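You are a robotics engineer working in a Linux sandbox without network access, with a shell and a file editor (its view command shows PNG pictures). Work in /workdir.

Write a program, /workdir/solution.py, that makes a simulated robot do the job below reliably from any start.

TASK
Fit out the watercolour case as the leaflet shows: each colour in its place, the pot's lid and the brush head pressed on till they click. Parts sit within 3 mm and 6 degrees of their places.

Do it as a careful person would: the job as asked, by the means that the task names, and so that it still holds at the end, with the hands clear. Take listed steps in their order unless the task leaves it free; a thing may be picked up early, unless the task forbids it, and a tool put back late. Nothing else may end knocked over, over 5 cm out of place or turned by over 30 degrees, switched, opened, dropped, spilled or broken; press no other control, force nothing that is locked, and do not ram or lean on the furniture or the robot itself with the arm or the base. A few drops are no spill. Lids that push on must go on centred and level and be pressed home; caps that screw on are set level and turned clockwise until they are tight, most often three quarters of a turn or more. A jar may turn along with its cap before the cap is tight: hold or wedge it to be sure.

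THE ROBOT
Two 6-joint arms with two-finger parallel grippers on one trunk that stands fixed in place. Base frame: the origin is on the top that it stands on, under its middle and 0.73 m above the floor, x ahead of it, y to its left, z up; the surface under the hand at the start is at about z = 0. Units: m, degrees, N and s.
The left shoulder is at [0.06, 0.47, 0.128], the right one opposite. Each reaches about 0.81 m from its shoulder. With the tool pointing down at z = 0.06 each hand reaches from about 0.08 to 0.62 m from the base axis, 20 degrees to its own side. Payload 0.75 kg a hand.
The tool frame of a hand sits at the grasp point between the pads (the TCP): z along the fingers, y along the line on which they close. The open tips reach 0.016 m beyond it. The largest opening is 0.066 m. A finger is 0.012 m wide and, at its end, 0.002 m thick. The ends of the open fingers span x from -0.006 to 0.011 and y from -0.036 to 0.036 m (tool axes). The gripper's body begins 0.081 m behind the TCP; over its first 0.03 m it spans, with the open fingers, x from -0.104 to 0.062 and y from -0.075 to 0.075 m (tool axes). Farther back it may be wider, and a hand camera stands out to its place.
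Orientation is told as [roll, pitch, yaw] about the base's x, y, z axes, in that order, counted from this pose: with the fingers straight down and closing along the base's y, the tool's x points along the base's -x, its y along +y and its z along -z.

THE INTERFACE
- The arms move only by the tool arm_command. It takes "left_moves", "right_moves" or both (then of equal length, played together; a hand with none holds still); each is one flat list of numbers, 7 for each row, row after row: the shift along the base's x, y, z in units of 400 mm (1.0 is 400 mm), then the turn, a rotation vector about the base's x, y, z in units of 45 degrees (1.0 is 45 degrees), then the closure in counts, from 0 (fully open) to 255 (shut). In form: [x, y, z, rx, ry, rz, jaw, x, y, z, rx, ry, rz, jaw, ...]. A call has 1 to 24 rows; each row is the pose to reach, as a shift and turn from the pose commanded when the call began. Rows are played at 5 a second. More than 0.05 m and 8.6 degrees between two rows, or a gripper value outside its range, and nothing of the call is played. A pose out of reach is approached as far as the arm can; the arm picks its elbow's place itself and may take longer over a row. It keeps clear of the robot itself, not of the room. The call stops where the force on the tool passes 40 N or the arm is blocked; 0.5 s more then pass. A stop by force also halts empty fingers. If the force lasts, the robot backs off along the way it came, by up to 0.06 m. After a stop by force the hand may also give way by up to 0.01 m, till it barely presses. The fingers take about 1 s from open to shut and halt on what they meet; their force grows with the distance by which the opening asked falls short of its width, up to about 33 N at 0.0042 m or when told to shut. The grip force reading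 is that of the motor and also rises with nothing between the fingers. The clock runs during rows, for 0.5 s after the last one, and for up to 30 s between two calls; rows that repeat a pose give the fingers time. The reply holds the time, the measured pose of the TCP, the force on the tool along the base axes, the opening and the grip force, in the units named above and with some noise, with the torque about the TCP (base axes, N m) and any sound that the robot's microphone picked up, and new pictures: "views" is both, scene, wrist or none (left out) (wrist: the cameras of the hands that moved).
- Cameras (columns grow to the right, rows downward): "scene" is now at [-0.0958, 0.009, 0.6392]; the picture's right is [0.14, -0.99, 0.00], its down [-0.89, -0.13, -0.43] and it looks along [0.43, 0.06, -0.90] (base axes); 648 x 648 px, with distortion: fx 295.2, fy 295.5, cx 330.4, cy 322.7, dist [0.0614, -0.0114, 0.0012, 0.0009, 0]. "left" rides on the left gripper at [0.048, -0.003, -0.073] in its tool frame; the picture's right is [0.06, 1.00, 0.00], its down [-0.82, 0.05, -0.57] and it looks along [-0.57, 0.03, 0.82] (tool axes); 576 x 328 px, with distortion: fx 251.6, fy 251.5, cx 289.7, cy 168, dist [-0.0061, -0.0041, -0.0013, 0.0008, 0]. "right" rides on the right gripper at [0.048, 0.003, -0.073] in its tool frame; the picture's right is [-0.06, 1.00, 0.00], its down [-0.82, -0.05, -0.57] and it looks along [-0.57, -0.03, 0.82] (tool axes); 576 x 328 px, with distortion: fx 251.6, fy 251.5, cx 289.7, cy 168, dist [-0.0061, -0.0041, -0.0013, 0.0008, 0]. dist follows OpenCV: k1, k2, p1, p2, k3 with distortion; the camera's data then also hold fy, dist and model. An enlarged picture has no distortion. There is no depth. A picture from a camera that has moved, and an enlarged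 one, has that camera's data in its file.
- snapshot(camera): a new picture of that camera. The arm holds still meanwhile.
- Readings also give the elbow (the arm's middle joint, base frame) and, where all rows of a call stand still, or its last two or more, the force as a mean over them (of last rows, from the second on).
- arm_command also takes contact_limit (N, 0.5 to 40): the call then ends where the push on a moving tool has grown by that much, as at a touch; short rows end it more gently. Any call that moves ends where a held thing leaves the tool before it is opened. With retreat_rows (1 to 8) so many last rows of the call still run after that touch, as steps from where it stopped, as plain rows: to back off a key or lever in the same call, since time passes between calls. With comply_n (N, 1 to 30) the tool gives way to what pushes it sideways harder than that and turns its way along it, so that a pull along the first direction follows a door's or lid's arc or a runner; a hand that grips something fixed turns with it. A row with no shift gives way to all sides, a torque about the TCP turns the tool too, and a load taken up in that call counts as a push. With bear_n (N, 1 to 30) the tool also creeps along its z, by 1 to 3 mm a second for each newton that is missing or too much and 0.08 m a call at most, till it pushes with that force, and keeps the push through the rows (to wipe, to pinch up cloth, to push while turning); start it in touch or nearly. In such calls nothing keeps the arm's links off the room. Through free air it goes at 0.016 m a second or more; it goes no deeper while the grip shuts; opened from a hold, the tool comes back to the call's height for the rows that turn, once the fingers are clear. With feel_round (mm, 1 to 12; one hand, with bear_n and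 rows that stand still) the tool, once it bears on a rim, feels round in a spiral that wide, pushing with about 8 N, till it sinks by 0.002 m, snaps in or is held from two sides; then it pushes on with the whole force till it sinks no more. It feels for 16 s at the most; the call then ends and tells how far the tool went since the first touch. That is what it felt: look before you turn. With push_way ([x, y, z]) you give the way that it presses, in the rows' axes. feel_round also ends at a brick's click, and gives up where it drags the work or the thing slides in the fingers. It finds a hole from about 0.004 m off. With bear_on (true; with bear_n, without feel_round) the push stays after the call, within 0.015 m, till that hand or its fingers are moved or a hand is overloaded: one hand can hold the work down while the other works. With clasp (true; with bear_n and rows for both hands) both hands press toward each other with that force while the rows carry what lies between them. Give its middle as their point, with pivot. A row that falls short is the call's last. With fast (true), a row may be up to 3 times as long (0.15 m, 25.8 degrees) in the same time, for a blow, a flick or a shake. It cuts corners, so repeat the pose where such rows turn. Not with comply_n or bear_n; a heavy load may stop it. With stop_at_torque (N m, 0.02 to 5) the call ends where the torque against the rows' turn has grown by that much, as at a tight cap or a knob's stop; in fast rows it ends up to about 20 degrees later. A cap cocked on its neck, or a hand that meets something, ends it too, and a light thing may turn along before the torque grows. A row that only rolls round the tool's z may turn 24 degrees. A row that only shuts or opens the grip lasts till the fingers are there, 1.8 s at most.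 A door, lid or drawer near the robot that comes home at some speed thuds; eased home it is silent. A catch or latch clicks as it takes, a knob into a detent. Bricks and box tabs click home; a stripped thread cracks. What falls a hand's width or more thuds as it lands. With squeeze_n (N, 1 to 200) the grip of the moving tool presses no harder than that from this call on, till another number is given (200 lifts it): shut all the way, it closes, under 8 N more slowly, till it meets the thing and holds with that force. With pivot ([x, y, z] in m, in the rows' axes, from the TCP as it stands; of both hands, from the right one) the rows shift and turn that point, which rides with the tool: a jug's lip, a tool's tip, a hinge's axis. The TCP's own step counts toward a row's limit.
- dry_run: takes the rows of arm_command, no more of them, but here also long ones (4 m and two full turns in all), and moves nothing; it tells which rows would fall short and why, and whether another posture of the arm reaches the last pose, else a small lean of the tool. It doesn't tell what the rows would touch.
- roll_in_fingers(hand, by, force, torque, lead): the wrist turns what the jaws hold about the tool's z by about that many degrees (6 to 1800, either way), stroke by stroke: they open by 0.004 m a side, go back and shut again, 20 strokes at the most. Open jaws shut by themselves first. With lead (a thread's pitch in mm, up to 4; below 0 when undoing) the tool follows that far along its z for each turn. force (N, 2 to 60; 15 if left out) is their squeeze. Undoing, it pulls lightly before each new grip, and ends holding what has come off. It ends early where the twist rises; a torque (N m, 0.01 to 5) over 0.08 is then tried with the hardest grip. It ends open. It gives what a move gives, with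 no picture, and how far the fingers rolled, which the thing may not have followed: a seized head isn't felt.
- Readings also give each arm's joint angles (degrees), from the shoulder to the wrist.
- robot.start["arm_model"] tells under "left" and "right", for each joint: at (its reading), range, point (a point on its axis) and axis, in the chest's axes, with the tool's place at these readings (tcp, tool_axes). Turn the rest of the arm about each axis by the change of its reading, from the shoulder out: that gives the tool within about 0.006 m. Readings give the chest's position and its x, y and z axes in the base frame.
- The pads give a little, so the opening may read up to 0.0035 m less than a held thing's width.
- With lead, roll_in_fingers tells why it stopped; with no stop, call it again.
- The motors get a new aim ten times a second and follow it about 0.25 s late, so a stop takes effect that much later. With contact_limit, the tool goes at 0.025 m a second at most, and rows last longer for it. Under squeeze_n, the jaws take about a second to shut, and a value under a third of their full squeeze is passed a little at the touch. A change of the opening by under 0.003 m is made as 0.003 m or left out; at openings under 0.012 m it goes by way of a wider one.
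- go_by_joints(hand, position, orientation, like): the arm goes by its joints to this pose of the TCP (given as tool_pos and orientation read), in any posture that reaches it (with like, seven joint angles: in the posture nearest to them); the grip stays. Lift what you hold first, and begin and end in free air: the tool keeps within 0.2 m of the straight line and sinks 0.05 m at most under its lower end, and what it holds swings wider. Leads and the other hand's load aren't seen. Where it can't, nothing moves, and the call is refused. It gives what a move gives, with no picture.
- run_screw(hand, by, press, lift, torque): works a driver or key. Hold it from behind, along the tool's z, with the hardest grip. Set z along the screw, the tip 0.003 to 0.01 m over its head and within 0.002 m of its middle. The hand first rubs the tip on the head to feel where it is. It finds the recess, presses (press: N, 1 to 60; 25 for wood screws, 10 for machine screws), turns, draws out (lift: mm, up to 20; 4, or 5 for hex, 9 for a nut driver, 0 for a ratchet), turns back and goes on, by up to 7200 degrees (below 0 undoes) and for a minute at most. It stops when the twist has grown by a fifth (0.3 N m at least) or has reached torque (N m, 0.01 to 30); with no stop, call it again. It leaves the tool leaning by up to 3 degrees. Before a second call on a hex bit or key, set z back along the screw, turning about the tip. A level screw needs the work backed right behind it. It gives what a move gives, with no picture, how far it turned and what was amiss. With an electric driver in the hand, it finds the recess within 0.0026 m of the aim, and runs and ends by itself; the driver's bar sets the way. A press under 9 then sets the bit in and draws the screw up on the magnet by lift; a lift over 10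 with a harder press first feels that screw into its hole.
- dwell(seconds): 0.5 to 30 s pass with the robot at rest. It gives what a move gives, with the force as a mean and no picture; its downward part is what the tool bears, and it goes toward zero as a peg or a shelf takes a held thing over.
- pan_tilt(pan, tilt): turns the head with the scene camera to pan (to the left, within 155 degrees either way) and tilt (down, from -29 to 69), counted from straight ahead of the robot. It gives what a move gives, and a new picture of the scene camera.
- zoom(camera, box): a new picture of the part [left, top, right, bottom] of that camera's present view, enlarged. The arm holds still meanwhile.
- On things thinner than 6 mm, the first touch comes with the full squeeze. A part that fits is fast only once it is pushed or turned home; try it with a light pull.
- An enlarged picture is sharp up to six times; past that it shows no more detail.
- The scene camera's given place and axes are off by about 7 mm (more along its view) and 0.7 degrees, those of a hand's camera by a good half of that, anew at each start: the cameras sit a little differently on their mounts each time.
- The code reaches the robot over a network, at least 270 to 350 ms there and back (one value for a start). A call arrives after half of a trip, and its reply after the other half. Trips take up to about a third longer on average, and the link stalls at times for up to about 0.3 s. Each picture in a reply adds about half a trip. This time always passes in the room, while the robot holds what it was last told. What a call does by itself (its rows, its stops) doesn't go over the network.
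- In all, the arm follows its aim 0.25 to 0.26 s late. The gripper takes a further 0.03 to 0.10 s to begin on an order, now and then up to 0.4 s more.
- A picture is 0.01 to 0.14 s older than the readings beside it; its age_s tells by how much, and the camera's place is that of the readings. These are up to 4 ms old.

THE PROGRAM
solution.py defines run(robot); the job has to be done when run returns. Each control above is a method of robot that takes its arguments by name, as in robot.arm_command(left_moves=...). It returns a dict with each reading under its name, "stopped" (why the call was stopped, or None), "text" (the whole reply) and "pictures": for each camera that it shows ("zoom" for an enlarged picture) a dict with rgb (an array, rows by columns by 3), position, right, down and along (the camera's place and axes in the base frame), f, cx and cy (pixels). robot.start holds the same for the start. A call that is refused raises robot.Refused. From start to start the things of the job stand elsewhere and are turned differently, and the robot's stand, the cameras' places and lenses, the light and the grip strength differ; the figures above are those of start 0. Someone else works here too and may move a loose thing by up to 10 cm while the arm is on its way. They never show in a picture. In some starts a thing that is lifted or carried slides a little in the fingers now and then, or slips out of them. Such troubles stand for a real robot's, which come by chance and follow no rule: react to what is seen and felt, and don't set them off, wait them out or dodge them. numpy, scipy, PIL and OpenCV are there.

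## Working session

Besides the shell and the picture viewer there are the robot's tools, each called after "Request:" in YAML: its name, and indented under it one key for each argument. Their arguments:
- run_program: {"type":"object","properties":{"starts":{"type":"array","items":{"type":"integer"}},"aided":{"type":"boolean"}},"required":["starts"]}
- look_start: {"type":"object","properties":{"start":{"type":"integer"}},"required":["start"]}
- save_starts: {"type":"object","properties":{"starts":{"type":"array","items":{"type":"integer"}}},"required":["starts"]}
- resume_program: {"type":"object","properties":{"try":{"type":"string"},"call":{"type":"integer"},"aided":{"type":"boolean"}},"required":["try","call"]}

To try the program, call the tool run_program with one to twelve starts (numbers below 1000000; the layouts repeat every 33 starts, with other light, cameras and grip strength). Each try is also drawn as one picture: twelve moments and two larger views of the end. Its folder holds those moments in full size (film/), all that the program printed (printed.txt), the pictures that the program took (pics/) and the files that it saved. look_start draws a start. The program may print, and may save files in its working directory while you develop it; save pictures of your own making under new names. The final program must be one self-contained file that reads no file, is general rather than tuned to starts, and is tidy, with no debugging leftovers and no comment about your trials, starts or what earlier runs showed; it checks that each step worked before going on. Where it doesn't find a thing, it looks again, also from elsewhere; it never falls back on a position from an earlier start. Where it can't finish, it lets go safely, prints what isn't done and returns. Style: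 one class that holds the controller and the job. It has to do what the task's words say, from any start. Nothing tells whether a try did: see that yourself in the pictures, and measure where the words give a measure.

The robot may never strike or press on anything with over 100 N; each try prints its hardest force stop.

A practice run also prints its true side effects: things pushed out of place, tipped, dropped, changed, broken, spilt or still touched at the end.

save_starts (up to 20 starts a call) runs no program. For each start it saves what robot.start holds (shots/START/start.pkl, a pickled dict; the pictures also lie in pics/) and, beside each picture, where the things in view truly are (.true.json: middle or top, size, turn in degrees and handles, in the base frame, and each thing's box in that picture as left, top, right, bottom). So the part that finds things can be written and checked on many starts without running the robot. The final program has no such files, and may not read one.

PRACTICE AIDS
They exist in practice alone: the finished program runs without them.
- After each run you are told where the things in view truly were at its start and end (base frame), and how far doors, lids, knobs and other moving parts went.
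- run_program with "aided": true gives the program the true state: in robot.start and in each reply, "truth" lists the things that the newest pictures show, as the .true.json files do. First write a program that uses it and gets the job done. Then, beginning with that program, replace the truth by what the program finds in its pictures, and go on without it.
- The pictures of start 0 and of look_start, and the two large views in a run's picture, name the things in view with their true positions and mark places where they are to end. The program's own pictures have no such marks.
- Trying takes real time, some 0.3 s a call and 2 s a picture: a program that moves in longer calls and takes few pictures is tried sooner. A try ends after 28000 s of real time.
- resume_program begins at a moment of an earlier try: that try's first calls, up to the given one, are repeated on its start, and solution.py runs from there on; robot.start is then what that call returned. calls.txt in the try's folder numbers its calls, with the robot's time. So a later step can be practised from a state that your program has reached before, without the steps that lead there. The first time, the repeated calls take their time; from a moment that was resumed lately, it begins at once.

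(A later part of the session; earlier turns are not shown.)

```bash
cd /workdir; cat src/c_vision.py src/d_gripper.py src/e_job.py
```

```text
# ---------------------------------------------------------------- pictures

def camera_pose(picture):
    axes = np.column_stack([picture["right"], picture["down"], picture["along"]])
    return rigid(Rotation.from_matrix(axes).as_matrix(), 1000 * np.array(picture["position"]))


def make_view(picture, pose):
    rgb = np.asarray(picture["rgb"], np.float32)
    return SimpleNamespace(rgb=rgb, smooth=cv2.GaussianBlur(rgb, (0, 0), 0.7), pose=pose,
                           f=picture["f"], centre=np.array([picture["cx"], picture["cy"]]),
                           free=np.ones(rgb.shape[:2], np.uint8), white=None)


def project(view, points):
    local = (points - view.pose[:3, 3]) @ view.pose[:3, :3]
    return view.f * local[..., :2] / np.maximum(local[..., 2:], 1) + view.centre


def sample(image, pixels):
    flat = pixels.reshape(-1, 2).astype(np.float32)
    padded = np.resize(flat, (len(flat) // 256 + 1, 256, 2))
    values = cv2.remap(image, padded, None, cv2.INTER_LINEAR, borderMode=cv2.BORDER_REPLICATE)
    return values.reshape(-1, 3)[:len(flat)].reshape(pixels.shape[:-1] + (3,))


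def in_sight(view, pixels):
    height, width = view.free.shape
    column, row = np.moveaxis(np.clip(pixels, 0, [width - 1, height - 1]).astype(int), -1, 0)
    inside = (column > 2) & (row > 2) & (column < width - 3) & (row < height - 3)
    return inside & (view.free[row, column] > 0)


def covered(points, eye, things):
    """Which points lie in or behind any of these things."""
    hidden = np.zeros(points.shape[:-1], bool)
    for thing in things:
        to_thing, half = inverse(thing.pose), thing.shape.half + [0.4, 0.4, -0.3]
        start = spin(to_thing, points) + to_thing[:3, 3]
        way = spin(to_thing, eye - points) + 1e-9
        ends = (-half - start) / way, (half - start) / way
        enter, leave = np.minimum(*ends).max(-1), np.maximum(*ends).min(-1)
        if thing.shape.is_round:
            nearest = -(start * way)[..., :2].sum(-1) / (way[..., :2] ** 2).sum(-1)
            closest = start + way * np.clip(nearest, np.maximum(enter, 0), leave)[..., None]
            leave = np.where(np.hypot(closest[..., 0], closest[..., 1]) < half[0], leave, -1)
        hidden |= np.maximum(enter, 0) < np.minimum(leave, 1)
    return hidden


def visible_edges(view, thing, others):
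    """World points, pixels, picture normals, weights and polarities of the edges in sight."""
    eye = view.pose[:3, 3]
    points, directions, weights = outline(thing.shape.edges, (inverse(thing.pose) @ view.pose)[:3, 3])
    points, directions = carry(thing.pose, points), spin(thing.pose, directions)
    pixels = project(view, points)
    tangents = unit(project(view, points + 0.1 * directions) - pixels)
    keep = (weights > 0) & in_sight(view, pixels)
    keep[keep] = ~covered(points[keep], eye, [other for other in others if other is not thing])
    normals = tangents[:, ::-1] * [-1, 1]
    return SimpleNamespace(points=points[keep], pixels=pixels[keep], normals=normals[keep],
                           weights=weights[keep], polarity=thing.shape.edges[keep, 16],
                           rows=keep, share=weights[keep].sum() / max(weights.sum(), 1e-9))


def seek_edges(view, edges, reach):
    """Offset along its normal (pixels) and strength of the picture's edge nearest to each point."""
    steps = np.arange(-reach - 2, reach + 3)
    normals = edges.normals[:, None, None]
    patch = (edges.pixels[:, None, None] + normals * steps[:, None, None]
             + normals[..., ::-1] * [1, -1] * np.array([-2, -0.7, 0.7, 2])[:, None])
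    profile = sample(view.smooth, patch).mean(2)
    change = (profile[:, 2:] - profile[:, :-2]) / 2
    strength = np.sqrt((change ** 2).mean(2))
    before, here, after = strength[:, :-2], strength[:, 1:-1], strength[:, 2:]
    peak = (here >= before) & (here > after)
    merit = peak * here / (here + 3) * np.exp(-0.5 * (steps[2:-2] / (0.6 * reach)) ** 2)
    merit *= np.where(change[:, 1:-1].sum(2) * edges.polarity[:, None] < 0, 0.3, 1)
    best = np.arange(len(merit)), merit.argmax(1)
    bend = np.minimum(before[best] - 2 * here[best] + after[best], -1e-6)
    offset = steps[2:-2][best[1]] + np.clip(0.5 * (before[best] - after[best]) / bend, -0.5, 0.5)
    return offset, here[best] * peak[best]


def pixels_per_mm(view, place):
    return view.f / max((place - view.pose[:3, 3]) @ view.pose[:3, 2], 1)


def leeway(lengths, degrees, axes=np.eye(4)):
    """Weights of a pose's prior, from the expected errors along and about the given axes."""
    spread = np.r_[np.broadcast_to(lengths, 3), DEG * np.broadcast_to(degrees, 3)]
    return np.kron(np.eye(2), axes[:3, :3].T) / spread[:, None]


def fit(view, priors, others=(), camera=None, reaches=(4, 3, 2, 2)):
    """Moves things, and the camera if it has a prior, till their edges lie on the picture's.

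    priors is a list of (thing, leeway); a thing whose leeway is None stays. Each thing gets
    .match, the share of its visible edges that were found, and .share, the share in sight.
    Returns the summed weight of the edges found.
    """
    things = [thing for thing, _ in priors]
    loose = [(item, prior, item.pose) for item, prior in [*priors, (view, camera)]
             if prior is not None]
    for reach in reaches:
        slopes, offsets, weights = [], [], []
        for thing in things:
            edges = visible_edges(view, thing, others)
            offset, strength = seek_edges(view, edges, reach)
            local = (edges.points - view.pose[:3, 3]) @ view.pose[:3, :3]
            pull = np.column_stack([edges.normals, -(edges.normals * local[:, :2]).sum(1) / local[:, 2]])
            pull = spin(view.pose, pull * view.f / local[:, 2:])
            slopes.append(np.hstack([
                np.hstack([pull, np.cross(edges.points - item.pose[:3, 3], pull)])
                * ((item is thing) - (item is view)) for item, _, _ in loose]))
            offsets.append(offset)
            weights.append(edges.weights * strength ** 2 / (strength ** 2 + 2))
        slopes, offsets, weights = np.vstack(slopes), np.hstack(offsets), np.hstack(weights)
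        held = np.zeros((slopes.shape[1],) * 2)
        for i, (_, prior, _) in enumerate(loose):
            held[6 * i:6 * i + 6, 6 * i:6 * i + 6] = prior.T @ prior
        drift = np.hstack([gap(item.pose, start) for item, _, start in loose])
        step = np.zeros(len(drift))
        for scale in (0.5 * reach, 0.3 * reach, 0.2 * reach, 0.2 * reach):
            robust = slopes.T * weights / (1 + ((offsets - slopes @ step) / scale) ** 2)
            step = np.linalg.solve(robust @ slopes + held, robust @ offsets - held @ drift)
        for i, (item, _, _) in enumerate(loose):
            item.pose = nudged(item.pose, step[6 * i:6 * i + 6])
    evidence = 0
    for thing in things:
        edges = visible_edges(view, thing, others)
        tolerance = 0.6 + 0.12 * pixels_per_mm(view, thing.pose[:3, 3])
        offset, strength = seek_edges(view, edges, 2)
        found = np.exp(-0.5 * (offset / tolerance) ** 2) * np.sqrt(strength ** 2 / (strength ** 2 + 9))
        dx, dy = (edges.pixels - project(view, thing.pose[:3, 3])).T
        sector = (np.arctan2(dy, dx) * 4 / np.pi + 4).astype(int)
        totals, hits = (np.bincount(sector, edges.weights * part) + 1e-9 for part in (1, found))
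        all_round = np.exp(totals @ np.log(0.04 + 0.96 * hits / totals) / (totals.sum() + 1e-9))
        thing.match = all_round * totals.sum() / (totals.sum() + 0.06 * thing.shape.edges[:, 15].sum())
        thing.share = edges.share
        evidence += hits.sum()
    return evidence


def fit_best(view, item, starts, priors, others=(), camera=None):
    """Fits with an item (a thing or the view) at each of several starts, and keeps the best."""
    items = [view] + [thing for thing, _ in priors]
    prior = next(prior for other, prior in [*priors, (view, camera)] if other is item)
    expected, poses, results = item.pose, [other.pose for other in items], []
    for start in starts:
        for other, pose in zip(items, poses):
            other.pose = start if other is item else pose
        evidence = fit(view, priors, others, camera, (5, 4, 3, 2, 2))
        surprise = np.log1p(np.sum((prior @ gap(item.pose, expected)) ** 2) / 4)
        results.append((evidence - 3 * surprise, [dict(vars(other)) for other in items]))
    for other, state in zip(items, max(results, key=lambda result: result[0])[1]):
        vars(other).update(state)


def colour_fit(view, model, poses, others=()):
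    """How well (0 to 1) the picture has the model's colours at each pose, for each of the paints."""
    eye, skin = view.pose[:3, 3], model.skin
    if not len(skin):
        return np.ones((len(poses), 1))
    spots = skin[:, None, :3] + grid(*[np.linspace(-1, 1, 4)] * 2) @ skin[:, 3:9].reshape(-1, 2, 3)
    points = carry(poses, spots.reshape(-1, 3)).reshape(-1, *spots.shape)
    normals = spin(poses, np.cross(skin[:, 3:6], skin[:, 6:9]))
    pixels = project(view, points)
    facing = (unit(eye - points) * unit(normals)[:, :, None]).sum(-1)
    weights = ((facing - 0.2).clip(0) * np.linalg.norm(normals, axis=-1, keepdims=True)
               * in_sight(view, pixels) * ~covered(points, eye, others))
    painted = skin[:, 9:] == ANY_PAINT
    paints = np.array(list(PAINTS.values()))[:len(PAINTS) if painted.any() else 1]
    colours = np.where(painted, paints[:, None], skin[:, 9:])[:, None, :, None]
    seen = sample(view.smooth, pixels) / view.white
    level = (seen * unit(colours)).sum(-1)
    hue_error = np.sqrt(((seen ** 2).sum(-1) - level ** 2).clip(0)) / (0.05 + 0.06 * level)
    upness, full = unit(normals)[..., 2:].clip(0), np.linalg.norm(colours, axis=-1)
    mean = (level * weights).sum(-1, keepdims=True) / (weights.sum(-1, keepdims=True) + 1e-9)
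    mean = np.clip(mean, (0.25 + 0.45 * upness ** 2) * full, 1.4 * full)
    level_error = (level - mean) / (0.04 + mean * (0.3 - 0.22 * np.maximum(upness, painted[:, :1])))
    agreement = 1 / (1 + (hue_error ** 2 + level_error ** 2) ** 2 / 4)
    shares = weights / (weights.sum((1, 2), keepdims=True) + 1e-3)
    telling = 0.78 + 0.22 * (5 * shares[:, painted[:, 0]].sum((1, 2)) + ~painted.any()).clip(0, 1)
    return (telling * (agreement * shares).sum((2, 3))).T


def edge_maps(view, plane, cells, cell):
    """Edge strength (0 to 1) in eight directions on a square grid of a plane, 2 * cells + 1 wide."""
    fine = max(1, round(cell * pixels_per_mm(view, plane[:3, 3]) / 1.2))
    pitch, width = cell / fine, 2 * cells * fine + 1
    on_plane = np.array([[pitch, 0, -cells * cell], [0, pitch, -cells * cell], [0, 0, 0], [0, 0, 1]])
    lens = np.array([[view.f, 0, view.centre[0]], [0, view.f, view.centre[1]], [0, 0, 1]])
    warp = lens @ (inverse(view.pose) @ plane @ on_plane)[:3]
    image, free = (cv2.warpPerspective(source, warp, (width, width),
                                       flags=cv2.INTER_LINEAR | cv2.WARP_INVERSE_MAP)
                   for source in (view.smooth, view.free))
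    free = cv2.erode(free, np.ones((5, 5), np.uint8))
    dx, dy = cv2.Sobel(image, -1, 1, 0, scale=1 / 8), cv2.Sobel(image, -1, 0, 1, scale=1 / 8)
    mean = np.full((1, 3), 1 / 3, np.float32)
    xx, xy, yy = (cv2.blur(cv2.transform(a, mean), (3, 3)) for a in (dx * dx, dx * dy, dy * dy))
    maps = []
    for angle in np.arange(8) * np.pi / 8:
        cos, sin = float(np.cos(angle)), float(np.sin(angle))
        along = np.maximum(xx * cos ** 2 + 2 * xy * cos * sin + yy * sin ** 2, 0)
        clear = np.maximum(np.sqrt(np.maximum(xx + yy - along, 0)) - 1.3 * np.sqrt(along), 0)
        strength = np.where(free > 0, clear / (clear + 1.5), np.float32(0.2))
        maps.append(cv2.GaussianBlur(strength, (0, 0), 0.45 * fine)[::fine, ::fine])
    return np.array(maps)


def search(view, edges, poses, plane, extent, cell, count=48):
    """Slides each pose within a plane, by up to extent either way, and scores its edges.

    Returns the best score at each shift, the number of the pose that has it, and the shifts.
    """
    points, directions, weights = outline(edges, (inverse(poses) @ view.pose)[:, :3, 3])
    points, directions = carry(poses, points), spin(poses, directions)
    total = np.cumsum(weights + 1e-9, axis=1)
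    marks = (np.arange(count) + 0.5) / count * total[:, -1:]
    chosen = np.arange(len(poses))[:, None], (total[:, None] < marks[..., None]).sum(2)
    source = (inverse(plane) @ view.pose)[:3, 3]
    spots = []
    for p in points[chosen], points[chosen] + 0.1 * directions[chosen]:
        ray = carry(inverse(plane), p) - source
        spots.append((source - ray * source[2] / ray[..., 2:])[..., :2] / cell)
    tangent = spots[1] - spots[0]
    sector = np.round(np.arctan2(tangent[..., 1], tangent[..., 0]) * 8 / np.pi).astype(int) % 8
    spot, slide = np.clip(np.round(spots[0]), -250, 250).astype(int), int(np.ceil(extent / cell))
    margin = np.abs(spot).max()
    maps = (1000 * edge_maps(view, plane, slide + margin, cell)).astype(np.uint16)
    span = 2 * slide + 1
    windows = sliding_window_view(maps, (span, span), axis=(1, 2))
    scores = np.array([windows[k, s[:, 1] + margin, s[:, 0] + margin].sum(0, dtype=np.uint16)
                       for k, s in zip(sector, spot)])
    steps = cell * np.arange(-slide, slide + 1)
    shifts = steps[None, :, None] * plane[:3, 0] + steps[:, None, None] * plane[:3, 1]
    evidence = total[:, -1] / (total[:, -1] + 0.06 * edges[:, 15].sum())
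    return scores * (evidence / (900 * count)).astype(np.float32)[:, None, None], shifts


def matches(view, thing, extent, turns=((0, 0, 0),), depths=(0,), others=(), count=1):
    """The best poses of a thing when moved across and along the line of sight, and by turns (degrees)."""
    edges = visible_edges(view, thing, others)
    if len(edges.points) < 8:
        return thing.pose[None]
    middle = edges.points.mean(0)
    ray = unit(middle - view.pose[:3, 3])
    across = unit(np.cross(view.pose[:3, 1], ray))
    plane = rigid(np.column_stack([across, np.cross(ray, across), ray]), middle)
    poses = all_pairs(shift(middle + np.outer(depths, ray)), turn(turns, DEG) @ shift(-middle) @ thing.pose)
    cell = max(1.2 / pixels_per_mm(view, middle), extent / 30)
    scores, shifts = search(view, thing.shape.edges[edges.rows], poses, plane, extent, cell, 64)
    best = scores.max(0)
    peaks = np.argwhere(best == cv2.dilate(best, np.ones((5, 5))))
    peaks = peaks[np.argsort(-best[tuple(peaks.T)])[:count]]
    return np.array([shift(shifts[i, j]) @ poses[scores[:, i, j].argmax()] for i, j in peaks])


def best_of(things):
    return max(things, key=lambda thing: thing.score, default=None)


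# ---------------------------------------------------------------- the gripper
# The tool frame used here lies between the fingertips: z along the fingers, y across them.

TIPS = shift((4.4, 0, 16.1))
DOWN = np.diag([-1.0, 1, -1, 1])
FULL_OPENING = 66.0
POSTURE = DEG * np.array([[-135, -95, 28, -125, 12, -166], [135, 62, 165, 125, 120, 166]])
< truncated lines 272-281 >
...pe(opening):
    """The fingers' edges that the hand camera sees."""
    edges = []
    for tip, root in zip(finger_corners(opening, 0), finger_corners(opening, 28)):
        edges += [line(tip[0], tip[2], 6, (X, X))]
        edges += [line(tip[i], root[i], 12, (X, X)) for i in (0, 2, 3)]
    return shape("fingers", (0, 0, 0), edges)


def gripper_points(opening):
    """Points on the fingers, the camera and the body, each with the room it needs (4th column)."""
    sections = np.vstack([finger_corners(opening, depth)
                          for depth in (0, 4, 8, 13, 19, 26, 35, 46, 60, 78)])
    points = np.vstack([
        sections.reshape(-1, 3), (sections[:, :2] + sections[:, 2:]).reshape(-1, 3) / 2,
        grid((30, 44, 58), (-22, 0, 22), [-87]),
        grid(np.linspace(-108, 58, 10), np.linspace(-75, 75, 9), [-97]),
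        grid((-108, -25, 58), (-75, 0, 75), (-135, -180)), grid((-45, 45), (-45, 45), [-250])])
    return np.column_stack([points, np.minimum(-0.08 * points[:, 2], 12)])


def grasps(model):
    """Poses of the tool in a model's frame, with the width held and a cost for each."""
    sides = [0] if model.is_round else np.flatnonzero(model.half < FULL_OPENING / 2 - 5)
    found = []
    for side, way, angle, short in grid(sides, (1, -1), np.arange(0, 360, 7.5), (0, 2)):
        across = way * np.eye(3)[int(side)]
        towards = spin(turn(across, DEG * angle), -Z if side < 2 else X)
        axes = np.column_stack([np.cross(across, towards), across, towards])
        if way > 0 or not model.is_round:
            found.append((rigid(axes, model.grip * Z - short * towards), 2 * model.half[int(side)],
                          0.4 * short + 0.5 * (model is BLOCK and side == 0)))
    return SimpleNamespace(**dict(zip(("poses", "widths", "costs"), map(np.array, zip(*found)))))


def symmetries(model, step=15):
    return turn(Z, DEG * np.arange(0, 360, step if model.is_round else 180))


def nearest_twin(model, pose, like):
    """Of the poses in which a model looks the same as at pose, the one nearest to like."""
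    twins = pose @ symmetries(model, 0.25)
    return twins[(twins * like)[:, :3, :3].sum((1, 2)).argmax()]


def solid(size, pose, is_round=False):
    """An obstacle."""
    return SimpleNamespace(shape=SimpleNamespace(half=np.array(size) / 2, is_round=is_round), pose=pose)


def clearance(poses, points, obstacles):
    """For each pose, the least room that its points have to spare (40 mm at the most)."""
    room = np.full(len(poses), 40.0)
    world = carry(poses, points[:, :3]).astype(np.float32)
    low, high = world.min(1) - 52, world.max(1) + 52
    for obstacle in obstacles:
        place, half = obstacle.pose[:3, 3], obstacle.shape.half
        extent = np.abs(obstacle.pose[:3, :3]) @ half
        near = ((low < place + extent) & (high > place - extent)).all(1)
        local = np.abs((world[near] - place) @ obstacle.pose[:3, :3])
        if obstacle.shape.is_round:
            local, half = np.dstack([np.hypot(local[..., 0], local[..., 1]), local[..., 2]]), half[1:]
        beyond = local - half
        distance = np.sqrt((beyond.clip(0) ** 2).sum(2)) + np.minimum(beyond.max(2), 0)
        room[near] = np.minimum(room[near], (distance - points[:, 3]).min(1, initial=40))
    return room

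class Job:
    """The robot's controller and the job."""

    def __init__(self, robot):
        self.robot = robot
        self.arms = [self.make_arm(name) for name in ("left", "right")]
        self.lenses = dict(robot.start["pictures"])
        self.scene_pose = None
        self.casts = {}
        self.board = self.case = None
        self.things, self.places = [], []
        self.grasps = {model.name: grasps(model) for model in PARTS}
        self.random = np.random.default_rng(0)

    # ------------------------------------------------------------ moving

    def make_arm(self, name):
        start = self.robot.start
        arm = SimpleNamespace(name=name, jaw=0, bias=np.zeros(6), offsets=np.zeros(6), base=np.eye(4),
                              drift=np.eye(4), held=None, grasp=None, parked=False, anchored=False,
                              links=arm_links(start["arm_model"][name], start["chest position"]))
        self.read(arm, start)
        arm.aim = arm.q
        arm.stated_mount = inverse(forward(arm.links, arm.q)) @ camera_pose(start["pictures"][name])
        arm.mount = inverse(TIPS) @ arm.stated_mount
        return arm

    def read(self, arm, reply):
        rotation = Rotation.from_euler("xyz", reply[arm.name + "_orientation"], degrees=True)
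        pose = rigid(rotation.as_matrix(), 1000 * np.array(reply[arm.name + "_tool_pos"])) @ DOWN
        arm.q = backward(arm.links, pose)
        arm.opening = 1000 * reply[arm.name + "_width"]
        arm.force = np.array(reply.get(arm.name + "_mean force", reply[arm.name + "_contact_force"]))

    def tool(self, arm, q=None):
        """Where the tool truly is, by the calibration, when the joints read q."""
        bare = forward(arm.links, (arm.q if q is None else q) + arm.offsets)
        return arm.drift @ arm.base @ bare @ TIPS

    def joints(self, arm, tool):
        bare = inverse(arm.drift @ arm.base) @ tool @ inverse(TIPS)
        return backward(arm.links, bare) - arm.offsets

    def play(self, arm, aims, **options):
        """Plays these joint aims as rows, in as many calls as needed."""
        for first in range(0, len(aims), 24):
            part = aims[first:first + 24]
            start = forward(arm.links, arm.aim)
            rows = [[*(gap(pose, start) / np.repeat([400, 45 * DEG], 3)), arm.jaw]
                    for pose in forward(arm.links, part)]
            reply = self.robot.arm_command(**{arm.name + "_moves": np.ravel(rows).tolist()},
                                           views="none", **options)
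            self.read(arm, reply)
            arm.aim = part[-1]
            if reply["stopped"] or "bear_n" in options:
                arm.aim, arm.anchored = arm.q + lead(arm.q, 0) + arm.bias, False
            if reply["stopped"] and "bear_n" not in options:
                raise RuntimeError(reply["stopped"])
        return reply

    def move(self, arm, path, pace=40, free=True):
        """Moves through these joint angles at pace mm a row; in free air, it learns the aims' bias."""
        path, aims = np.vstack([arm.q, path]), [arm.aim]
        for start, goal in zip(path, path[1:]):
            heading = np.sign(goal - start) * (np.abs(goal - start) > 1e-6)
            for q, share, step in ((start, 0.7, 40), (goal, 1, pace)):
                aim = q + lead(q, share * heading) + arm.bias
                poses = forward(arm.links, np.linspace(aims[-1], aim, 9))
                steps = np.array([gap(a, b) for a, b in zip(poses, poses[1:])]).reshape(8, 2, 3)
                count = int(8 * (np.linalg.norm(steps, axis=2) / [step, 8 * DEG]).max()) + 1
                aims += [*np.linspace(aims[-1], aim, count + 1)[1:]]
        self.play(arm, np.array([*aims[1:], aim]))
        if free and arm.anchored:
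            arm.bias = arm.bias + 0.4 * np.clip(goal - arm.q, -DEG, DEG)
        elif free:
            arm.aim, arm.bias = arm.q + lead(arm.q, heading), np.zeros(6)
            arm.anchored = np.abs(goal - start).max() > 3 * DEG

    def reach(self, arm, pose, tolerance=1.0, pace=12, tries=10, upright=0.7):
        """Moves the tool straight to a pose, till it, or the foot of what it holds, is there.

        An error along the arc of the shoulder counts by the share upright.
        """
        levers, foot = (20, 20, 20), np.eye(4)
        if arm.held:
            model = arm.held.shape
            size, foot = model.half[:2].max(), inverse(arm.grasp) @ shift(-model.half[2] * Z)
            levers = max(size / 2, 12), max(size / 2, 12), 3 if model.is_round else 0.8 * size
        weights = np.diag([1, 1, upright, *levers])
        for _ in range(tries):
            start, nearby = self.tool(arm), self.tool(arm, arm.q + 1e-4 * np.eye(6))
            slopes = np.array([gap(near @ foot, start @ foot) for near in nearby]).T / 1e-4
            weights[:2, 2] = -slopes[:2, 1] / slopes[2, 1]
            way, error = gap(pose, start), weights @ gap(pose @ foot, start @ foot)
            if np.linalg.norm(error) < tolerance:
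                break
            if np.linalg.norm(error) < 2.5:
                path = arm.q + thrifty_step(weights @ slopes, error)
            else:
                shares = np.linspace(0, 1, 2 + int(np.linalg.norm(way[:3]) / 40))[1:]
                path = self.joints(arm, np.array([nudged(start, share * way) for share in shares]))
            self.move(arm, path, pace)

    def swung(self, arm, q, rise):
        """Joint angles that raise the tool by the shoulder alone, which scatters least sideways."""
        lever = np.linalg.norm((self.tool(arm, q)[:3, 3] - arm.links.shoulder)[:2])
        return q - np.eye(6)[1] * rise / lever

    def grip(self, arm, opening, **options):
        arm.jaw = float(np.clip(255 * (1 - opening / FULL_OPENING), 0, 255))
        self.play(arm, np.array([arm.aim] * 2), **options)

    def raised(self, arm, pose, height):
        """Joint angles for a tool pose lifted to a height, and drawn in where that is out of reach."""
        pose = shift(max(height - pose[2, 3], 0) * Z) @ pose
        inward = unit((arm.links.shoulder - pose[:3, 3]) * [1, 1, 0])
        q = self.joints(arm, shift(np.outer(np.arange(0, 200, 4), inward)) @ pose)
        return q[np.argmax(q[:, 2] > POSTURE[0, 2] - 4 * DEG)]

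    def travel(self, arm, goal):
        """Takes the tool up, across and down to a pose, on the lowest way that is clear."""
        arm.drift, arm.parked = np.eye(4), False
        start, points = self.tool(arm), gripper_points(arm.opening)
        if arm.held:
            load = carry(inverse(arm.grasp), arm.held.shape.hull)
            points = np.vstack([points, np.column_stack([load, np.zeros(len(load))])])
        obstacles, routes = self.obstacles(arm.held), []
        for height in min(start[2, 3], goal[2, 3]) + np.arange(0, 240, 12):
            first, last = self.raised(arm, start, height), self.raised(arm, goal, height)
            halfway = self.tool(arm, (first + last) / 2)
            inward = unit(([300, 0.6 * arm.links.shoulder[1], 0] - halfway[:3, 3]) * [1, 1, 0])
            for detour in (0, 120):
                route = [first, self.raised(arm, shift(detour * inward) @ halfway, height), last]
                poses = self.tool(arm, np.linspace(route[:2], route[1:], 25).reshape(-1, 6))
                room = min(clearance(poses, points, obstacles).min(), 16)
                routes.append((height + 0.3 * detour - 40 * room, route))
            if min(routes, key=lambda entry: entry[0])[0] < height - 40 * 16:
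                break
        route = min(routes, key=lambda entry: entry[0])[1]
        path = [arm.q]
        for q in [*route, self.joints(arm, goal)]:
            if np.abs(q - path[-1]).max() > 0.05 * DEG:
                path.append(q)
        self.move(arm, path[1:] or path, 30 if arm.held else 45)

    def park(self, arm):
        """Takes the arm out of the scene camera's view."""
        side = np.sign(arm.links.shoulder[1])
        pose = shift(arm.links.shoulder + [230, 110 * side, 130]) @ turn(Z, 25 * DEG * side) @ DOWN
        if self.case:
            self.travel(arm, self.tool(arm, backward(arm.links, pose)))
        else:
            self.move(arm, backward(arm.links, pose))
        arm.parked = True

    def make_room(self, worker):
        """Parks every arm but the one that is to work."""
        for arm in self.arms:
            if arm is not worker and not arm.parked:
                self.park(arm)

    # ------------------------------------------------------------ looking

    def zoom(self, camera, pose, points):
        """An enlarged picture from the camera, which stands at pose, that takes in these points."""
        lens = self.lenses[camera]
        size = np.array(lens["rgb"].shape[1::-1])
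        local = carry(inverse(pose), points)
        local[:, 2] = np.maximum(local[:, 2], 0.5 * np.abs(local[:, :2]).max(1))
        matrix = np.array([[lens["f"], 0, lens["cx"]], [0, lens["f"], lens["cy"]], [0, 0, 1]])
        pixels = cv2.projectPoints(local, np.zeros(3), np.zeros(3), matrix,
                                   np.array(lens.get("dist", np.zeros(5))))[0][:, 0]
        low, high = np.clip(pixels.min(0), 0, size), np.clip(pixels.max(0), 0, size)
        half = size / 2 * max(((high - low) / size).max(), 1 / 6)
        middle = np.clip((low + high) / 2, half, size - half)
        box = np.r_[middle - half, middle + half].round().astype(int).tolist()
        return self.robot.zoom(camera=camera, box=box)["pictures"]["zoom"]

    def scene_view(self, centre, half):
        corners = centre + grid((-1, 1), (-1, 1), (-1, 1)) * half
        return make_view(self.zoom("scene", self.scene_pose, corners), self.scene_pose)

    def hand_view(self, arm, points):
        picture = self.zoom(arm.name, self.tool(arm) @ arm.mount, points)
        arm.q = backward(arm.links, camera_pose(picture) @ inverse(arm.stated_mount))
        view = make_view(picture, self.tool(arm) @ arm.mount)
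        sections = np.hstack([finger_corners(arm.opening, depth) for depth in (0, 70)])
        for finger in carry(self.tool(arm), sections):
            hull = cv2.convexHull(project(view, finger).round().astype(np.int32))
            cv2.fillConvexPoly(view.free, hull, 0)
        view.free = cv2.erode(view.free, np.ones((9, 9), np.uint8))
        return view

    def find_case(self):
        """Finds the case and its board, and calibrates the scene camera on them."""
        self.scene_pose = camera_pose(self.robot.pan_tilt(pan=8, tilt=58)["pictures"]["scene"])
        middle = np.array([380, 60, 23.0])
        view = self.scene_view(middle, (220, 330, 0))
        poses = shift(middle) @ turn(Z, DEG * np.arange(-30, 31, 2))
        scores, shifts = search(view, CASE.edges, poses, shift(middle), 200, 2.5, count=64)
        best = np.unravel_index(scores.argmax(), scores.shape)
        case = self.case = SimpleNamespace(shape=CASE, pose=shift(shifts[best[1:]]) @ poses[best[0]])
        level = leeway((50, 50, 0.01), (0.01, 0.01, 10))
        for half, lengths, degrees in (((170, 420, 0), 10, 1), ((105, 145, 12), 1, 0.05)):
            view = self.scene_view(case.pose[:3, 3], half)
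            fit(view, [(case, level)], camera=leeway(lengths, degrees), reaches=(5, 4, 3, 2))
            if self.board is None:
                self.board = SimpleNamespace(shape=BOARD, pose=case.pose @ shift((0, 0, -17)))
                fit(view, [(case, level), (self.board, level)], camera=leeway(lengths, degrees),
                    reaches=(5, 4, 3, 2, 2))
            self.scene_pose = view.pose
        self.things, self.places = [self.board, case], leaflet(case)
        self.balance(view, "scene")
        return case.match > 0.5
```

```bash
cd /workdir; head -22 src/d_gripper.py; cat src/f_detect.py src/g_plan.py src/h_calibrate.py
```

```text
# ---------------------------------------------------------------- the gripper
# The tool frame used here lies between the fingertips: z along the fingers, y across them.

TIPS = shift((4.4, 0, 16.1))
DOWN = np.diag([-1.0, 1, -1, 1])
FULL_OPENING = 66.0
POSTURE = DEG * np.array([[-135, -95, 28, -125, 12, -166], [135, 62, 165, 125, 120, 166]])


def finger_corners(opening, depth):
    """Corners of both fingers' cross-sections this far behind the tips."""
    xs = -5 - 0.36 * min(depth, 55), 5 + 0.194 * depth
    ys = opening / 2 - 0.1 + 0.1 * depth, opening / 2 + 1.5 + 0.45 * min(depth, 65)
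    return np.array([[[x, side * y, -depth] for x in xs for y in ys] for side in (1, -1)])


def finger_shape(opening):
    """The fingers' edges that the hand camera sees."""
    edges = []
    for tip, root in zip(finger_corners(opening, 0), finger_corners(opening, 28)):

    # ------------------------------------------------------------ finding parts

    def supports(self):
        return [self.board, self.case] + [place.thing for place in self.places
                                          if place.thing and place.shape is CARRIER]

    def ground(self, points, margin=0.0):
        """Height of the table, the board, the case or a fitted carrier under these points."""
        height = np.zeros(points.shape[:-1])
        for thing in self.supports():
            local = spin(inverse(thing.pose), points - thing.pose[:3, 3])
            over = (np.abs(local[..., :2]) < thing.shape.half[:2] + margin).all(-1)
            height[over] = thing.pose[2, 3] + thing.shape.half[2]
        return height

    def balance(self, view, camera):
        """Works out how white looks in a view, from the table, the board and the case."""
        eye, pixels = view.pose[:3, 3], grid(*[np.linspace(5, size - 5, 20) for size in view.free.shape[::-1]])
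        pixels = pixels[in_sight(view, pixels)]
        rays = spin(view.pose, np.column_stack([(pixels - view.centre) / view.f, np.ones(len(pixels))]))
        low, high = (eye + rays * (level - eye[2]) / rays[:, 2:] for level in (12, 36))
        height = np.where(self.ground(high) > 20, self.ground(high), self.ground(low))
        colours = np.array([np.ones(3), SLATE, WOOD, np.ones(3)])[np.digitize(height, (6, 20, 38))]
        ratios = sample(view.smooth, pixels) / colours + 1e-3
        cast = self.casts.setdefault(camera, np.median(ratios / ratios.mean(1, keepdims=True), 0))
        level = ratios.mean(1)
        plain = np.argsort((ratios / cast).std(1) / level)[:len(level) * 2 // 3]
        view.white = cast * np.percentile(level[plain], 70)
        rim = carry(self.board.pose, grid((-1, 1), (-1, 1), [1])[[0, 1, 3, 2, 0]] * BOARD.half)
        for a, b in zip(rim, rim[1:]):
            points = np.linspace(a, b, 80)
            points = points[(points - view.pose[:3, 3]) @ view.pose[:3, 2] > 40]
            cv2.polylines(view.free, [project(view, points).round().astype(np.int32)], False, 0, 6)
        return view

    def settle(self, view, thing):
        """Slides a thing along its line of sight to where it rests best; returns the misfit."""
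        place = thing.pose[:3, 3]
        ray = place - view.pose[:3, 3]
        hull = spin(thing.pose, thing.shape.hull)
        lows = np.arange(0, 46.0)
        places = place + np.outer((lows - hull[:, 2].min() - place[2]) / ray[2], ray)
        points = places[:, None] + hull
        sunk = (self.ground(points, -2) - points[..., 2]).max(1).clip(0)
        if lies_flat(thing.pose):
            misfit = sunk + (lows - self.ground(places, 1)).clip(0)
        else:
            clear = points[..., 2] - self.ground(points, 2)
            raised = hull[:, 2] > hull[:, 2].min() + 8
            misfit = sunk + clear.min(1).clip(0) + 0.6 * clear[:, raised].min(1).clip(0)
        thing.pose = rigid(thing.pose[:3, :3], places[np.argmin(misfit - 0.001 * lows)])
        return misfit.min()

    def candidates(self, view, model, centre, extent):
        """Spots at which the picture may show this model, each with a merit and some rough poses."""
        cell = 3.0 if model is CARRIER else 2.0
        poses = attitudes(model, cell)
        upright = poses[:, 2, 2] > 0.999
        blocks = int(np.ceil(extent * max(model.half[2], 7) / view.pose[2, 3] / cell / 0.9))
        spots = []
        for offset in grid(*[(np.arange(blocks) * 2 + 1 - blocks) * extent / blocks] * 2):
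            middle = np.r_[centre[:2] + offset, 8 + model.half[2]]
            scores, shifts = search(view, model.edges, shift(middle) @ poses, shift(middle),
                                    extent / blocks + cell, cell)
            scores[upright] *= 1.1
            best = scores.max(0)
            for i, j in np.argwhere((best == cv2.dilate(best, np.ones((7, 7)))) & (best > 0.36)):
                near = np.s_[max(i - 3, 0):i + 4, max(j - 3, 0):j + 4]
                local = scores[(slice(None), *near)].reshape(len(poses), -1)
                top = np.r_[np.argmax(local.max(1) * upright), np.argsort(-local.max(1))[:32]]
                rough = shift(middle + shifts[near].reshape(-1, 3)[local[top].argmax(1)]) @ poses[top]
                merit = local[top].max(1) * colour_fit(view, model, rough).max(1)
                chosen = np.unique(np.r_[0, 1 + np.argsort(-merit[1:])[:5]])
                spots.append(SimpleNamespace(view=view, merit=merit.max(), place=rough[merit.argmax(), :3, 3],
                                             poses=rough[chosen[merit[chosen] > 0.7 * merit.max()]]))
        return [spot for spot in spots if spot.merit > 0.25]

    def examine(self, view, model, pose, others, extent=3):
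        """Refines a rough pose, and rates (.score) how well the picture shows the model there."""
        thing = SimpleNamespace(shape=model, pose=pose, view=view)
        scale = pixels_per_mm(view, pose[:3, 3])
        if lies_flat(pose):
            prior, turns = leeway((5, 5, 1), (0.7, 0.7, 10)), grid([0], [0], (-6, -3, 0, 3, 6))
        else:
            step = min(5, 100 / model.half.max())
            prior, turns = leeway((5, 5, 1.5), 10), step * grid(*[range(-2, 3)] * 3)
        self.settle(view, thing)
        thing.pose = matches(view, thing, extent, turns, others=others)[0]
        fit(view, [(thing, prior)], others, reaches=(round(1.5 + scale), 3, 2))
        misfit = self.settle(view, thing)
        fit(view, [(thing, prior)], others, reaches=(3, 2, 2))
        thing.paints = colour_fit(view, model, thing.pose[None], others)[0]
        thing.score = (thing.match * thing.paints.max() * min(1, thing.share + 0.3) - 0.03 * misfit
                       + 0.06 * (pose[2, 2] > 0.999) - 0.04 * (pose[2, 2] < -0.1))
        return thing

    def off_limits(self, place):
        """Whether a place belongs to the leaflet or to the neighbour's work."""
        x, y, _ = carry(inverse(self.case.pose), place[None])[0]
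        return not -428 < y < 505 or (x > 195 and abs(y) < 235)

    def detect(self, spots, model, count):
        """The things of this model at these spots that don't overlap any other, the best first."""
        def overlaps(view, place, things):
            eye = view.pose[:3, 3]
            loose = [thing for thing in things if all(thing is not s for s in self.supports())]
            return covered(place[None] + 10 * unit(place - eye), eye, loose)[0]

        examined, kept = [], []
        for spot in sorted(spots, key=lambda spot: -spot.merit):
            sure = [thing for thing in examined if thing.score > model.sure]
            if len(examined) > 4 * count + 3 or (len(sure) >= count and len(examined) > count + 1):
                break
            if self.off_limits(spot.place) or overlaps(spot.view, spot.place, self.things + sure):
                continue
            thing = best_of(self.examine(spot.view, model, pose, self.things) for pose in spot.poses)
            variants = [] if lies_flat(thing.pose) else [levelled(thing.pose)]
            if model is CARRIER:
                variants += [thing.pose @ shift(way * CELL_PITCH * X) for way in (1, -1)]
            examined.append(best_of([thing] + [self.examine(spot.view, model, pose, self.things)
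                                               for pose in variants]))
        for thing in sorted(examined, key=lambda thing: -thing.score):
            if thing.score > 0.3 and not overlaps(thing.view, thing.pose[:3, 3], kept):
                kept.append(thing)
        return kept

    def missing(self, model):
        """How many things of this model are still to be found."""
        wanted = max(1, sum(place.shape is model for place in self.places))
        return wanted - sum(thing.shape is model for thing in self.things)

    def collect(self, tiles, extent):
        """Adds the missing things that these (view, centre) pairs surely show; returns the doubtful."""
        doubtful = []
        for model in PARTS:
            count = self.missing(model)
            if count:
                spots = [spot for view, centre in tiles
                         for spot in self.candidates(view, model, centre, extent)]
                found = self.detect(spots, model, count)
                sure = [thing for thing in found[:count] if thing.score > model.sure]
                self.things += sure
                doubtful += found[len(sure):]
        return sorted(doubtful, key=lambda thing: -thing.score)

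    def inspect(self, point, distance=210):
        """Looks for the missing things around a point, from the side that the scene camera misses."""
        away, choices = unit((point - self.scene_pose[:3, 3]) * [1, 1, 0]), []
        for arm in self.arms:
            tools = self.viewpoints(arm, point, distance)
            sides = unit((tools @ arm.mount)[:, :3, 3] - point) @ away
            choices += zip(self.strain(arm, tools) + 8 * np.abs(sides - 0.4), [arm] * len(tools), tools)
        if choices:
            _, arm, tool = min(choices, key=lambda choice: choice[0])
            self.make_room(arm)
            self.grip(arm, FULL_OPENING)
            self.travel(arm, tool)
            view = self.hand_view(arm, point + 0.45 * distance * grid((-1, 1), (-1, 1), [0]))
            self.collect([(self.balance(view, arm.name), point)], 0.35 * distance)

    def survey(self):
        """Finds all parts that are not in their places: by the scene camera, then by the hands'."""
        self.make_room(None)
        self.things = [self.board, self.case] + [place.thing for place in self.places if place.thing]
        centres = carry(self.case.pose, grid((-135, 135), (-300, -30, 240, 430), [-8]))
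        doubtful = self.collect([(self.balance(self.scene_view(centre, (165, 165, 0)), "scene"), centre)
                                 for centre in centres], 135)
        sweep = carry(self.case.pose, grid((-190, -60, 60, 180), np.arange(460, -400, -120), [-8]))
        hints = [(thing.shape, thing.pose[:3, 3]) for thing in doubtful[:12]]
        for model, point in hints + [(None, point) for point in sweep]:
            if any(self.missing(part) for part in PARTS if (model is None or model is part) and part is not STAND):
                self.inspect(point, 260 if model is None or model is CARRIER else 190)

    # ------------------------------------------------------------ planning

    def obstacles(self, *ignored):
        """The parts and what stands fixed: table, cleats, leaflet, wall, neighbour, robot."""
        foot = self.case.pose @ shift(-self.case.pose[2, 3] * Z)
        fixed = [solid((3000, 3000, 100), shift(-50 * Z)),
                 solid((210, 40, 44), foot), solid((40, 292, 44), foot),
                 solid((12, 425, 400), foot @ shift((195, 12, 0)) @ turn(Y, 30 * DEG) @ shift(200 * Z)),
                 solid((100, 3000, 2000), foot @ shift(415 * X)),
                 solid((330, 600, 24), foot @ shift(-725 * Y)),
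                 solid((290, 600, 150), foot @ shift(-755 * Y)),
                 solid((130, 130, 1400), np.eye(4), True)]
        for arm in self.arms:
            base = shift(arm.links.shoulder * [1, 1, 0])
            fixed += [solid((216, 216, 24), base, True), solid((160, 160, 340), base, True)]
        return fixed + [thing for thing in self.things if all(thing is not i for i in ignored)]

    def strain(self, arm, tools):
        """A cost of the arm's posture at each tool pose; infinite out of reach."""
        q = self.joints(arm, tools)
        slack = np.minimum(q - POSTURE[0], POSTURE[1] - q) / DEG
        lean = angle_between(tools[..., :3, 2], -Z) / DEG
        cost = np.exp(-slack.clip(0) / 12) @ [1, 1, 5, 1, 2, 1] + (lean / 25) ** 2
        return np.where((slack.min(-1) > 0) & (lean < 65), cost, np.inf)

    def grasp_costs(self, arm, model, pose, obstacles, wanted=True):
        """For each grasp of a model at this pose, its least cost and the tool pose that has it."""
        options = self.grasps[model.name]
        tools = pose @ symmetries(model)[:, None] @ options.poses
        cost = np.where(wanted & (tools[..., 2, 2] < -0.4), options.costs, np.inf)
        for lift in (0, 30):
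            open_ = np.isfinite(cost)
            if open_.any():
                cost[open_] += self.strain(arm, shift(lift * Z) @ tools[open_]) / 2
        for width in np.unique(options.widths):
            open_ = np.isfinite(cost) & (options.widths == width)
            if open_.any():
                room = clearance(tools[open_], gripper_points(width + 8), obstacles)
                cost[open_] += np.where(room > 0.3, 3 / (room.clip(0) + 0.5), np.inf)
        return cost.min(0), tools[cost.argmin(0), np.arange(cost.shape[1])]

    def resting_poses(self, thing, near, count=200):
        """Free places where a thing can be put down, level, on the way to a point."""
        model, poses = thing.shape, []
        obstacles = [obstacle for obstacle in self.obstacles(thing, self.board)[1:]]
        hull = np.column_stack([model.hull, np.zeros(len(model.hull))])
        faces = [Z] if thing.pose[2, 2] > 0.4 else [Z, Z, X, Y][:3 if model.is_round else 4]
        for _ in range(12 * count):
            pose = turn(Z, self.random.uniform(0, 2 * np.pi)) @ levelled(np.eye(4), faces[len(poses) % len(faces)])
            pose[:2, 3] = self.case.pose[:2, 3] + self.random.uniform((-230, -380), (140, 380))
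            points = carry(pose, model.hull)
            ground = np.r_[self.ground(points, 6), self.ground(points, -6)]
            if np.ptp(ground) < 1:
                pose[2, 3] = ground[0] - points[:, 2].min()
                poses.append(pose)
        poses = np.array(poses)
        room = clearance(poses, hull, obstacles)
        detour = sum(np.linalg.norm(poses[:, :3, 3] - end, axis=1) for end in (thing.pose[:3, 3], near))
        cost = np.where(room > 10, detour / 250 + 20 / room.clip(1), np.inf)
        best = [i for i in np.argsort(cost)[:count] if np.isfinite(cost[i])]
        return poses[best], cost[best]

    def plan(self, thing, seat):
        """The next transfer that brings a thing to its seat: arm, grasp, and where to put it."""
        model, obstacles = thing.shape, self.obstacles(thing)
        picks = [self.grasp_costs(arm, model, thing.pose, obstacles) for arm in self.arms]
        seats = [self.grasp_costs(arm, model, seat, obstacles) for arm in self.arms]
        plans = []

        def consider(side, puts, extra, final):
            cost = picks[side][0] + puts[0] + extra
            best = cost.argmin()
            grasp = inverse(thing.pose) @ picks[side][1][best]
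            plans.append(SimpleNamespace(
                cost=cost[best], arm=self.arms[side], grasp=grasp, final=final,
                width=self.grasps[model.name].widths[best], goal=puts[1][best] @ inverse(grasp)))

        for side in (0, 1):
            consider(side, seats[side], 0, True)
        if min(plan.cost for plan in plans) > 9:
            for pose, detour in zip(*self.resting_poses(thing, seat[:3, 3])):
                puts = [self.grasp_costs(arm, model, pose, obstacles,
                                         np.isfinite(np.minimum(pick[0], end[0])))
                        for arm, pick, end in zip(self.arms, picks, seats)]
                onward = min(25 + 10 * (1 - pose[2, 2]),
                             *[(put[0] + end[0]).min() for put, end in zip(puts, seats)])
                for side in (0, 1):
                    consider(side, puts[side], 2 + detour + onward, False)
        best = min(plans, key=lambda plan: plan.cost)
        return best if np.isfinite(best.cost) else None

    def plan_rest(self, arm):
        """A free spot nearby where the arm can put down what it holds."""
        poses, costs = self.resting_poses(arm.held, arm.held.pose[:3, 3])
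        tools = poses @ arm.grasp
        room = clearance(tools, gripper_points(arm.opening + 9), self.obstacles(arm.held))
        return poses[np.argmin(costs + self.strain(arm, tools).clip(0, 99) + 30 * (1 - room).clip(0))]

    # ------------------------------------------------------------ calibrating

    def viewpoints(self, arm, target, distance):
        """Tool poses from which the hand camera looks down on a point, the easiest first."""
        tools = all_pairs(turn(Z, DEG * np.arange(0, 360, 20)) @ DOWN, turn(Y, DEG * np.arange(-30, 31, 15)))
        in_view = carry(tools @ arm.mount, distance * unit(np.array([[0, -0.3, 1.0]])))[:, 0]
        tools = shift(target - in_view) @ tools
        cost = self.strain(arm, tools)
        cost[clearance(tools, gripper_points(FULL_OPENING), self.obstacles()) < 25] = np.inf
        return tools[[i for i in np.argsort(cost) if np.isfinite(cost[i])]]

    def calibrate_mount(self, arm):
        """Finds how the hand camera sits relative to the fingertips."""
        corners = grid([0], (-45, 45), (30, -25))
        view = self.hand_view(arm, carry(self.tool(arm), corners))
        view.pose, view.free[:] = arm.mount, 1
        fingers = SimpleNamespace(shape=finger_shape(arm.opening), pose=np.eye(4))
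        fingers.pose = matches(view, fingers, 9, depths=np.arange(-12, 13, 2))[0]
        fit(view, [(fingers, leeway(4, 0.3))], reaches=(6, 5, 4, 3, 2, 2))
        arm.mount = inverse(fingers.pose) @ arm.mount
        return fingers.match

    def calibrate(self, arm):
        """Fits the arm's joint offsets and base to sightings of the case from unlike postures."""
        targets = carry(self.case.pose, grid((-50, 50), (-70, 70), [11]))
        tools = np.vstack([self.viewpoints(arm, target, distance)[:14]
                           for target in targets for distance in (215, 260)])
        postures, sightings = self.joints(arm, tools) * [3, 2, 2, 1, 1, 0.7], []
        novelty = -self.strain(arm, tools)

        def misfits(x):
            arm.offsets, arm.base = x[:6], nudged(shift(arm.links.shoulder), x[6:]) @ shift(-arm.links.shoulder)
            errors = [gap(self.tool(arm, q), tool) * np.repeat([1, 200], 3) for q, tool in sightings]
            return np.r_[np.ravel(errors), x / np.repeat([3 * DEG, 12, 1.2 * DEG], (6, 3, 3))]

        x = np.zeros(12)
            chosen = novelty.argmax()
            distances = np.linalg.norm(postures - postures[chosen], axis=1)
            novelty = np.minimum(novelty, distances) if tried else distances
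            self.travel(arm, tools[chosen])
            if not tried:
                self.calibrate_mount(arm)
            view = self.hand_view(arm, carry(self.case.pose, CASE.hull))
            seen = SimpleNamespace(shape=CASE, pose=self.case.pose)
            rough = len(sightings) < 3
            doubt = 1 if rough else 0.35
            seen.pose = matches(view, seen, 45 * doubt, doubt * grid(*[(-3, 0, 3)] * 2, range(-8, 9, 2)),
                                doubt * np.arange(-14, 15, 7))[0]
            fit(view, [(seen, leeway(15, 5))], reaches=(8, 6, 5, 4, 3, 2, 2))
            if seen.match > 0.45:
                view.pose = self.case.pose @ inverse(seen.pose) @ view.pose
                self.balance(view, arm.name)
                sightings.append((arm.q, view.pose @ inverse(arm.mount)))
                x = least_squares(misfits, x, loss="soft_l1", x_scale="jac").x
                misfits(x)
            if len(sightings) == 7:
                return
        raise RuntimeError("the %s hand's camera doesn't show the case" % arm.name)
```

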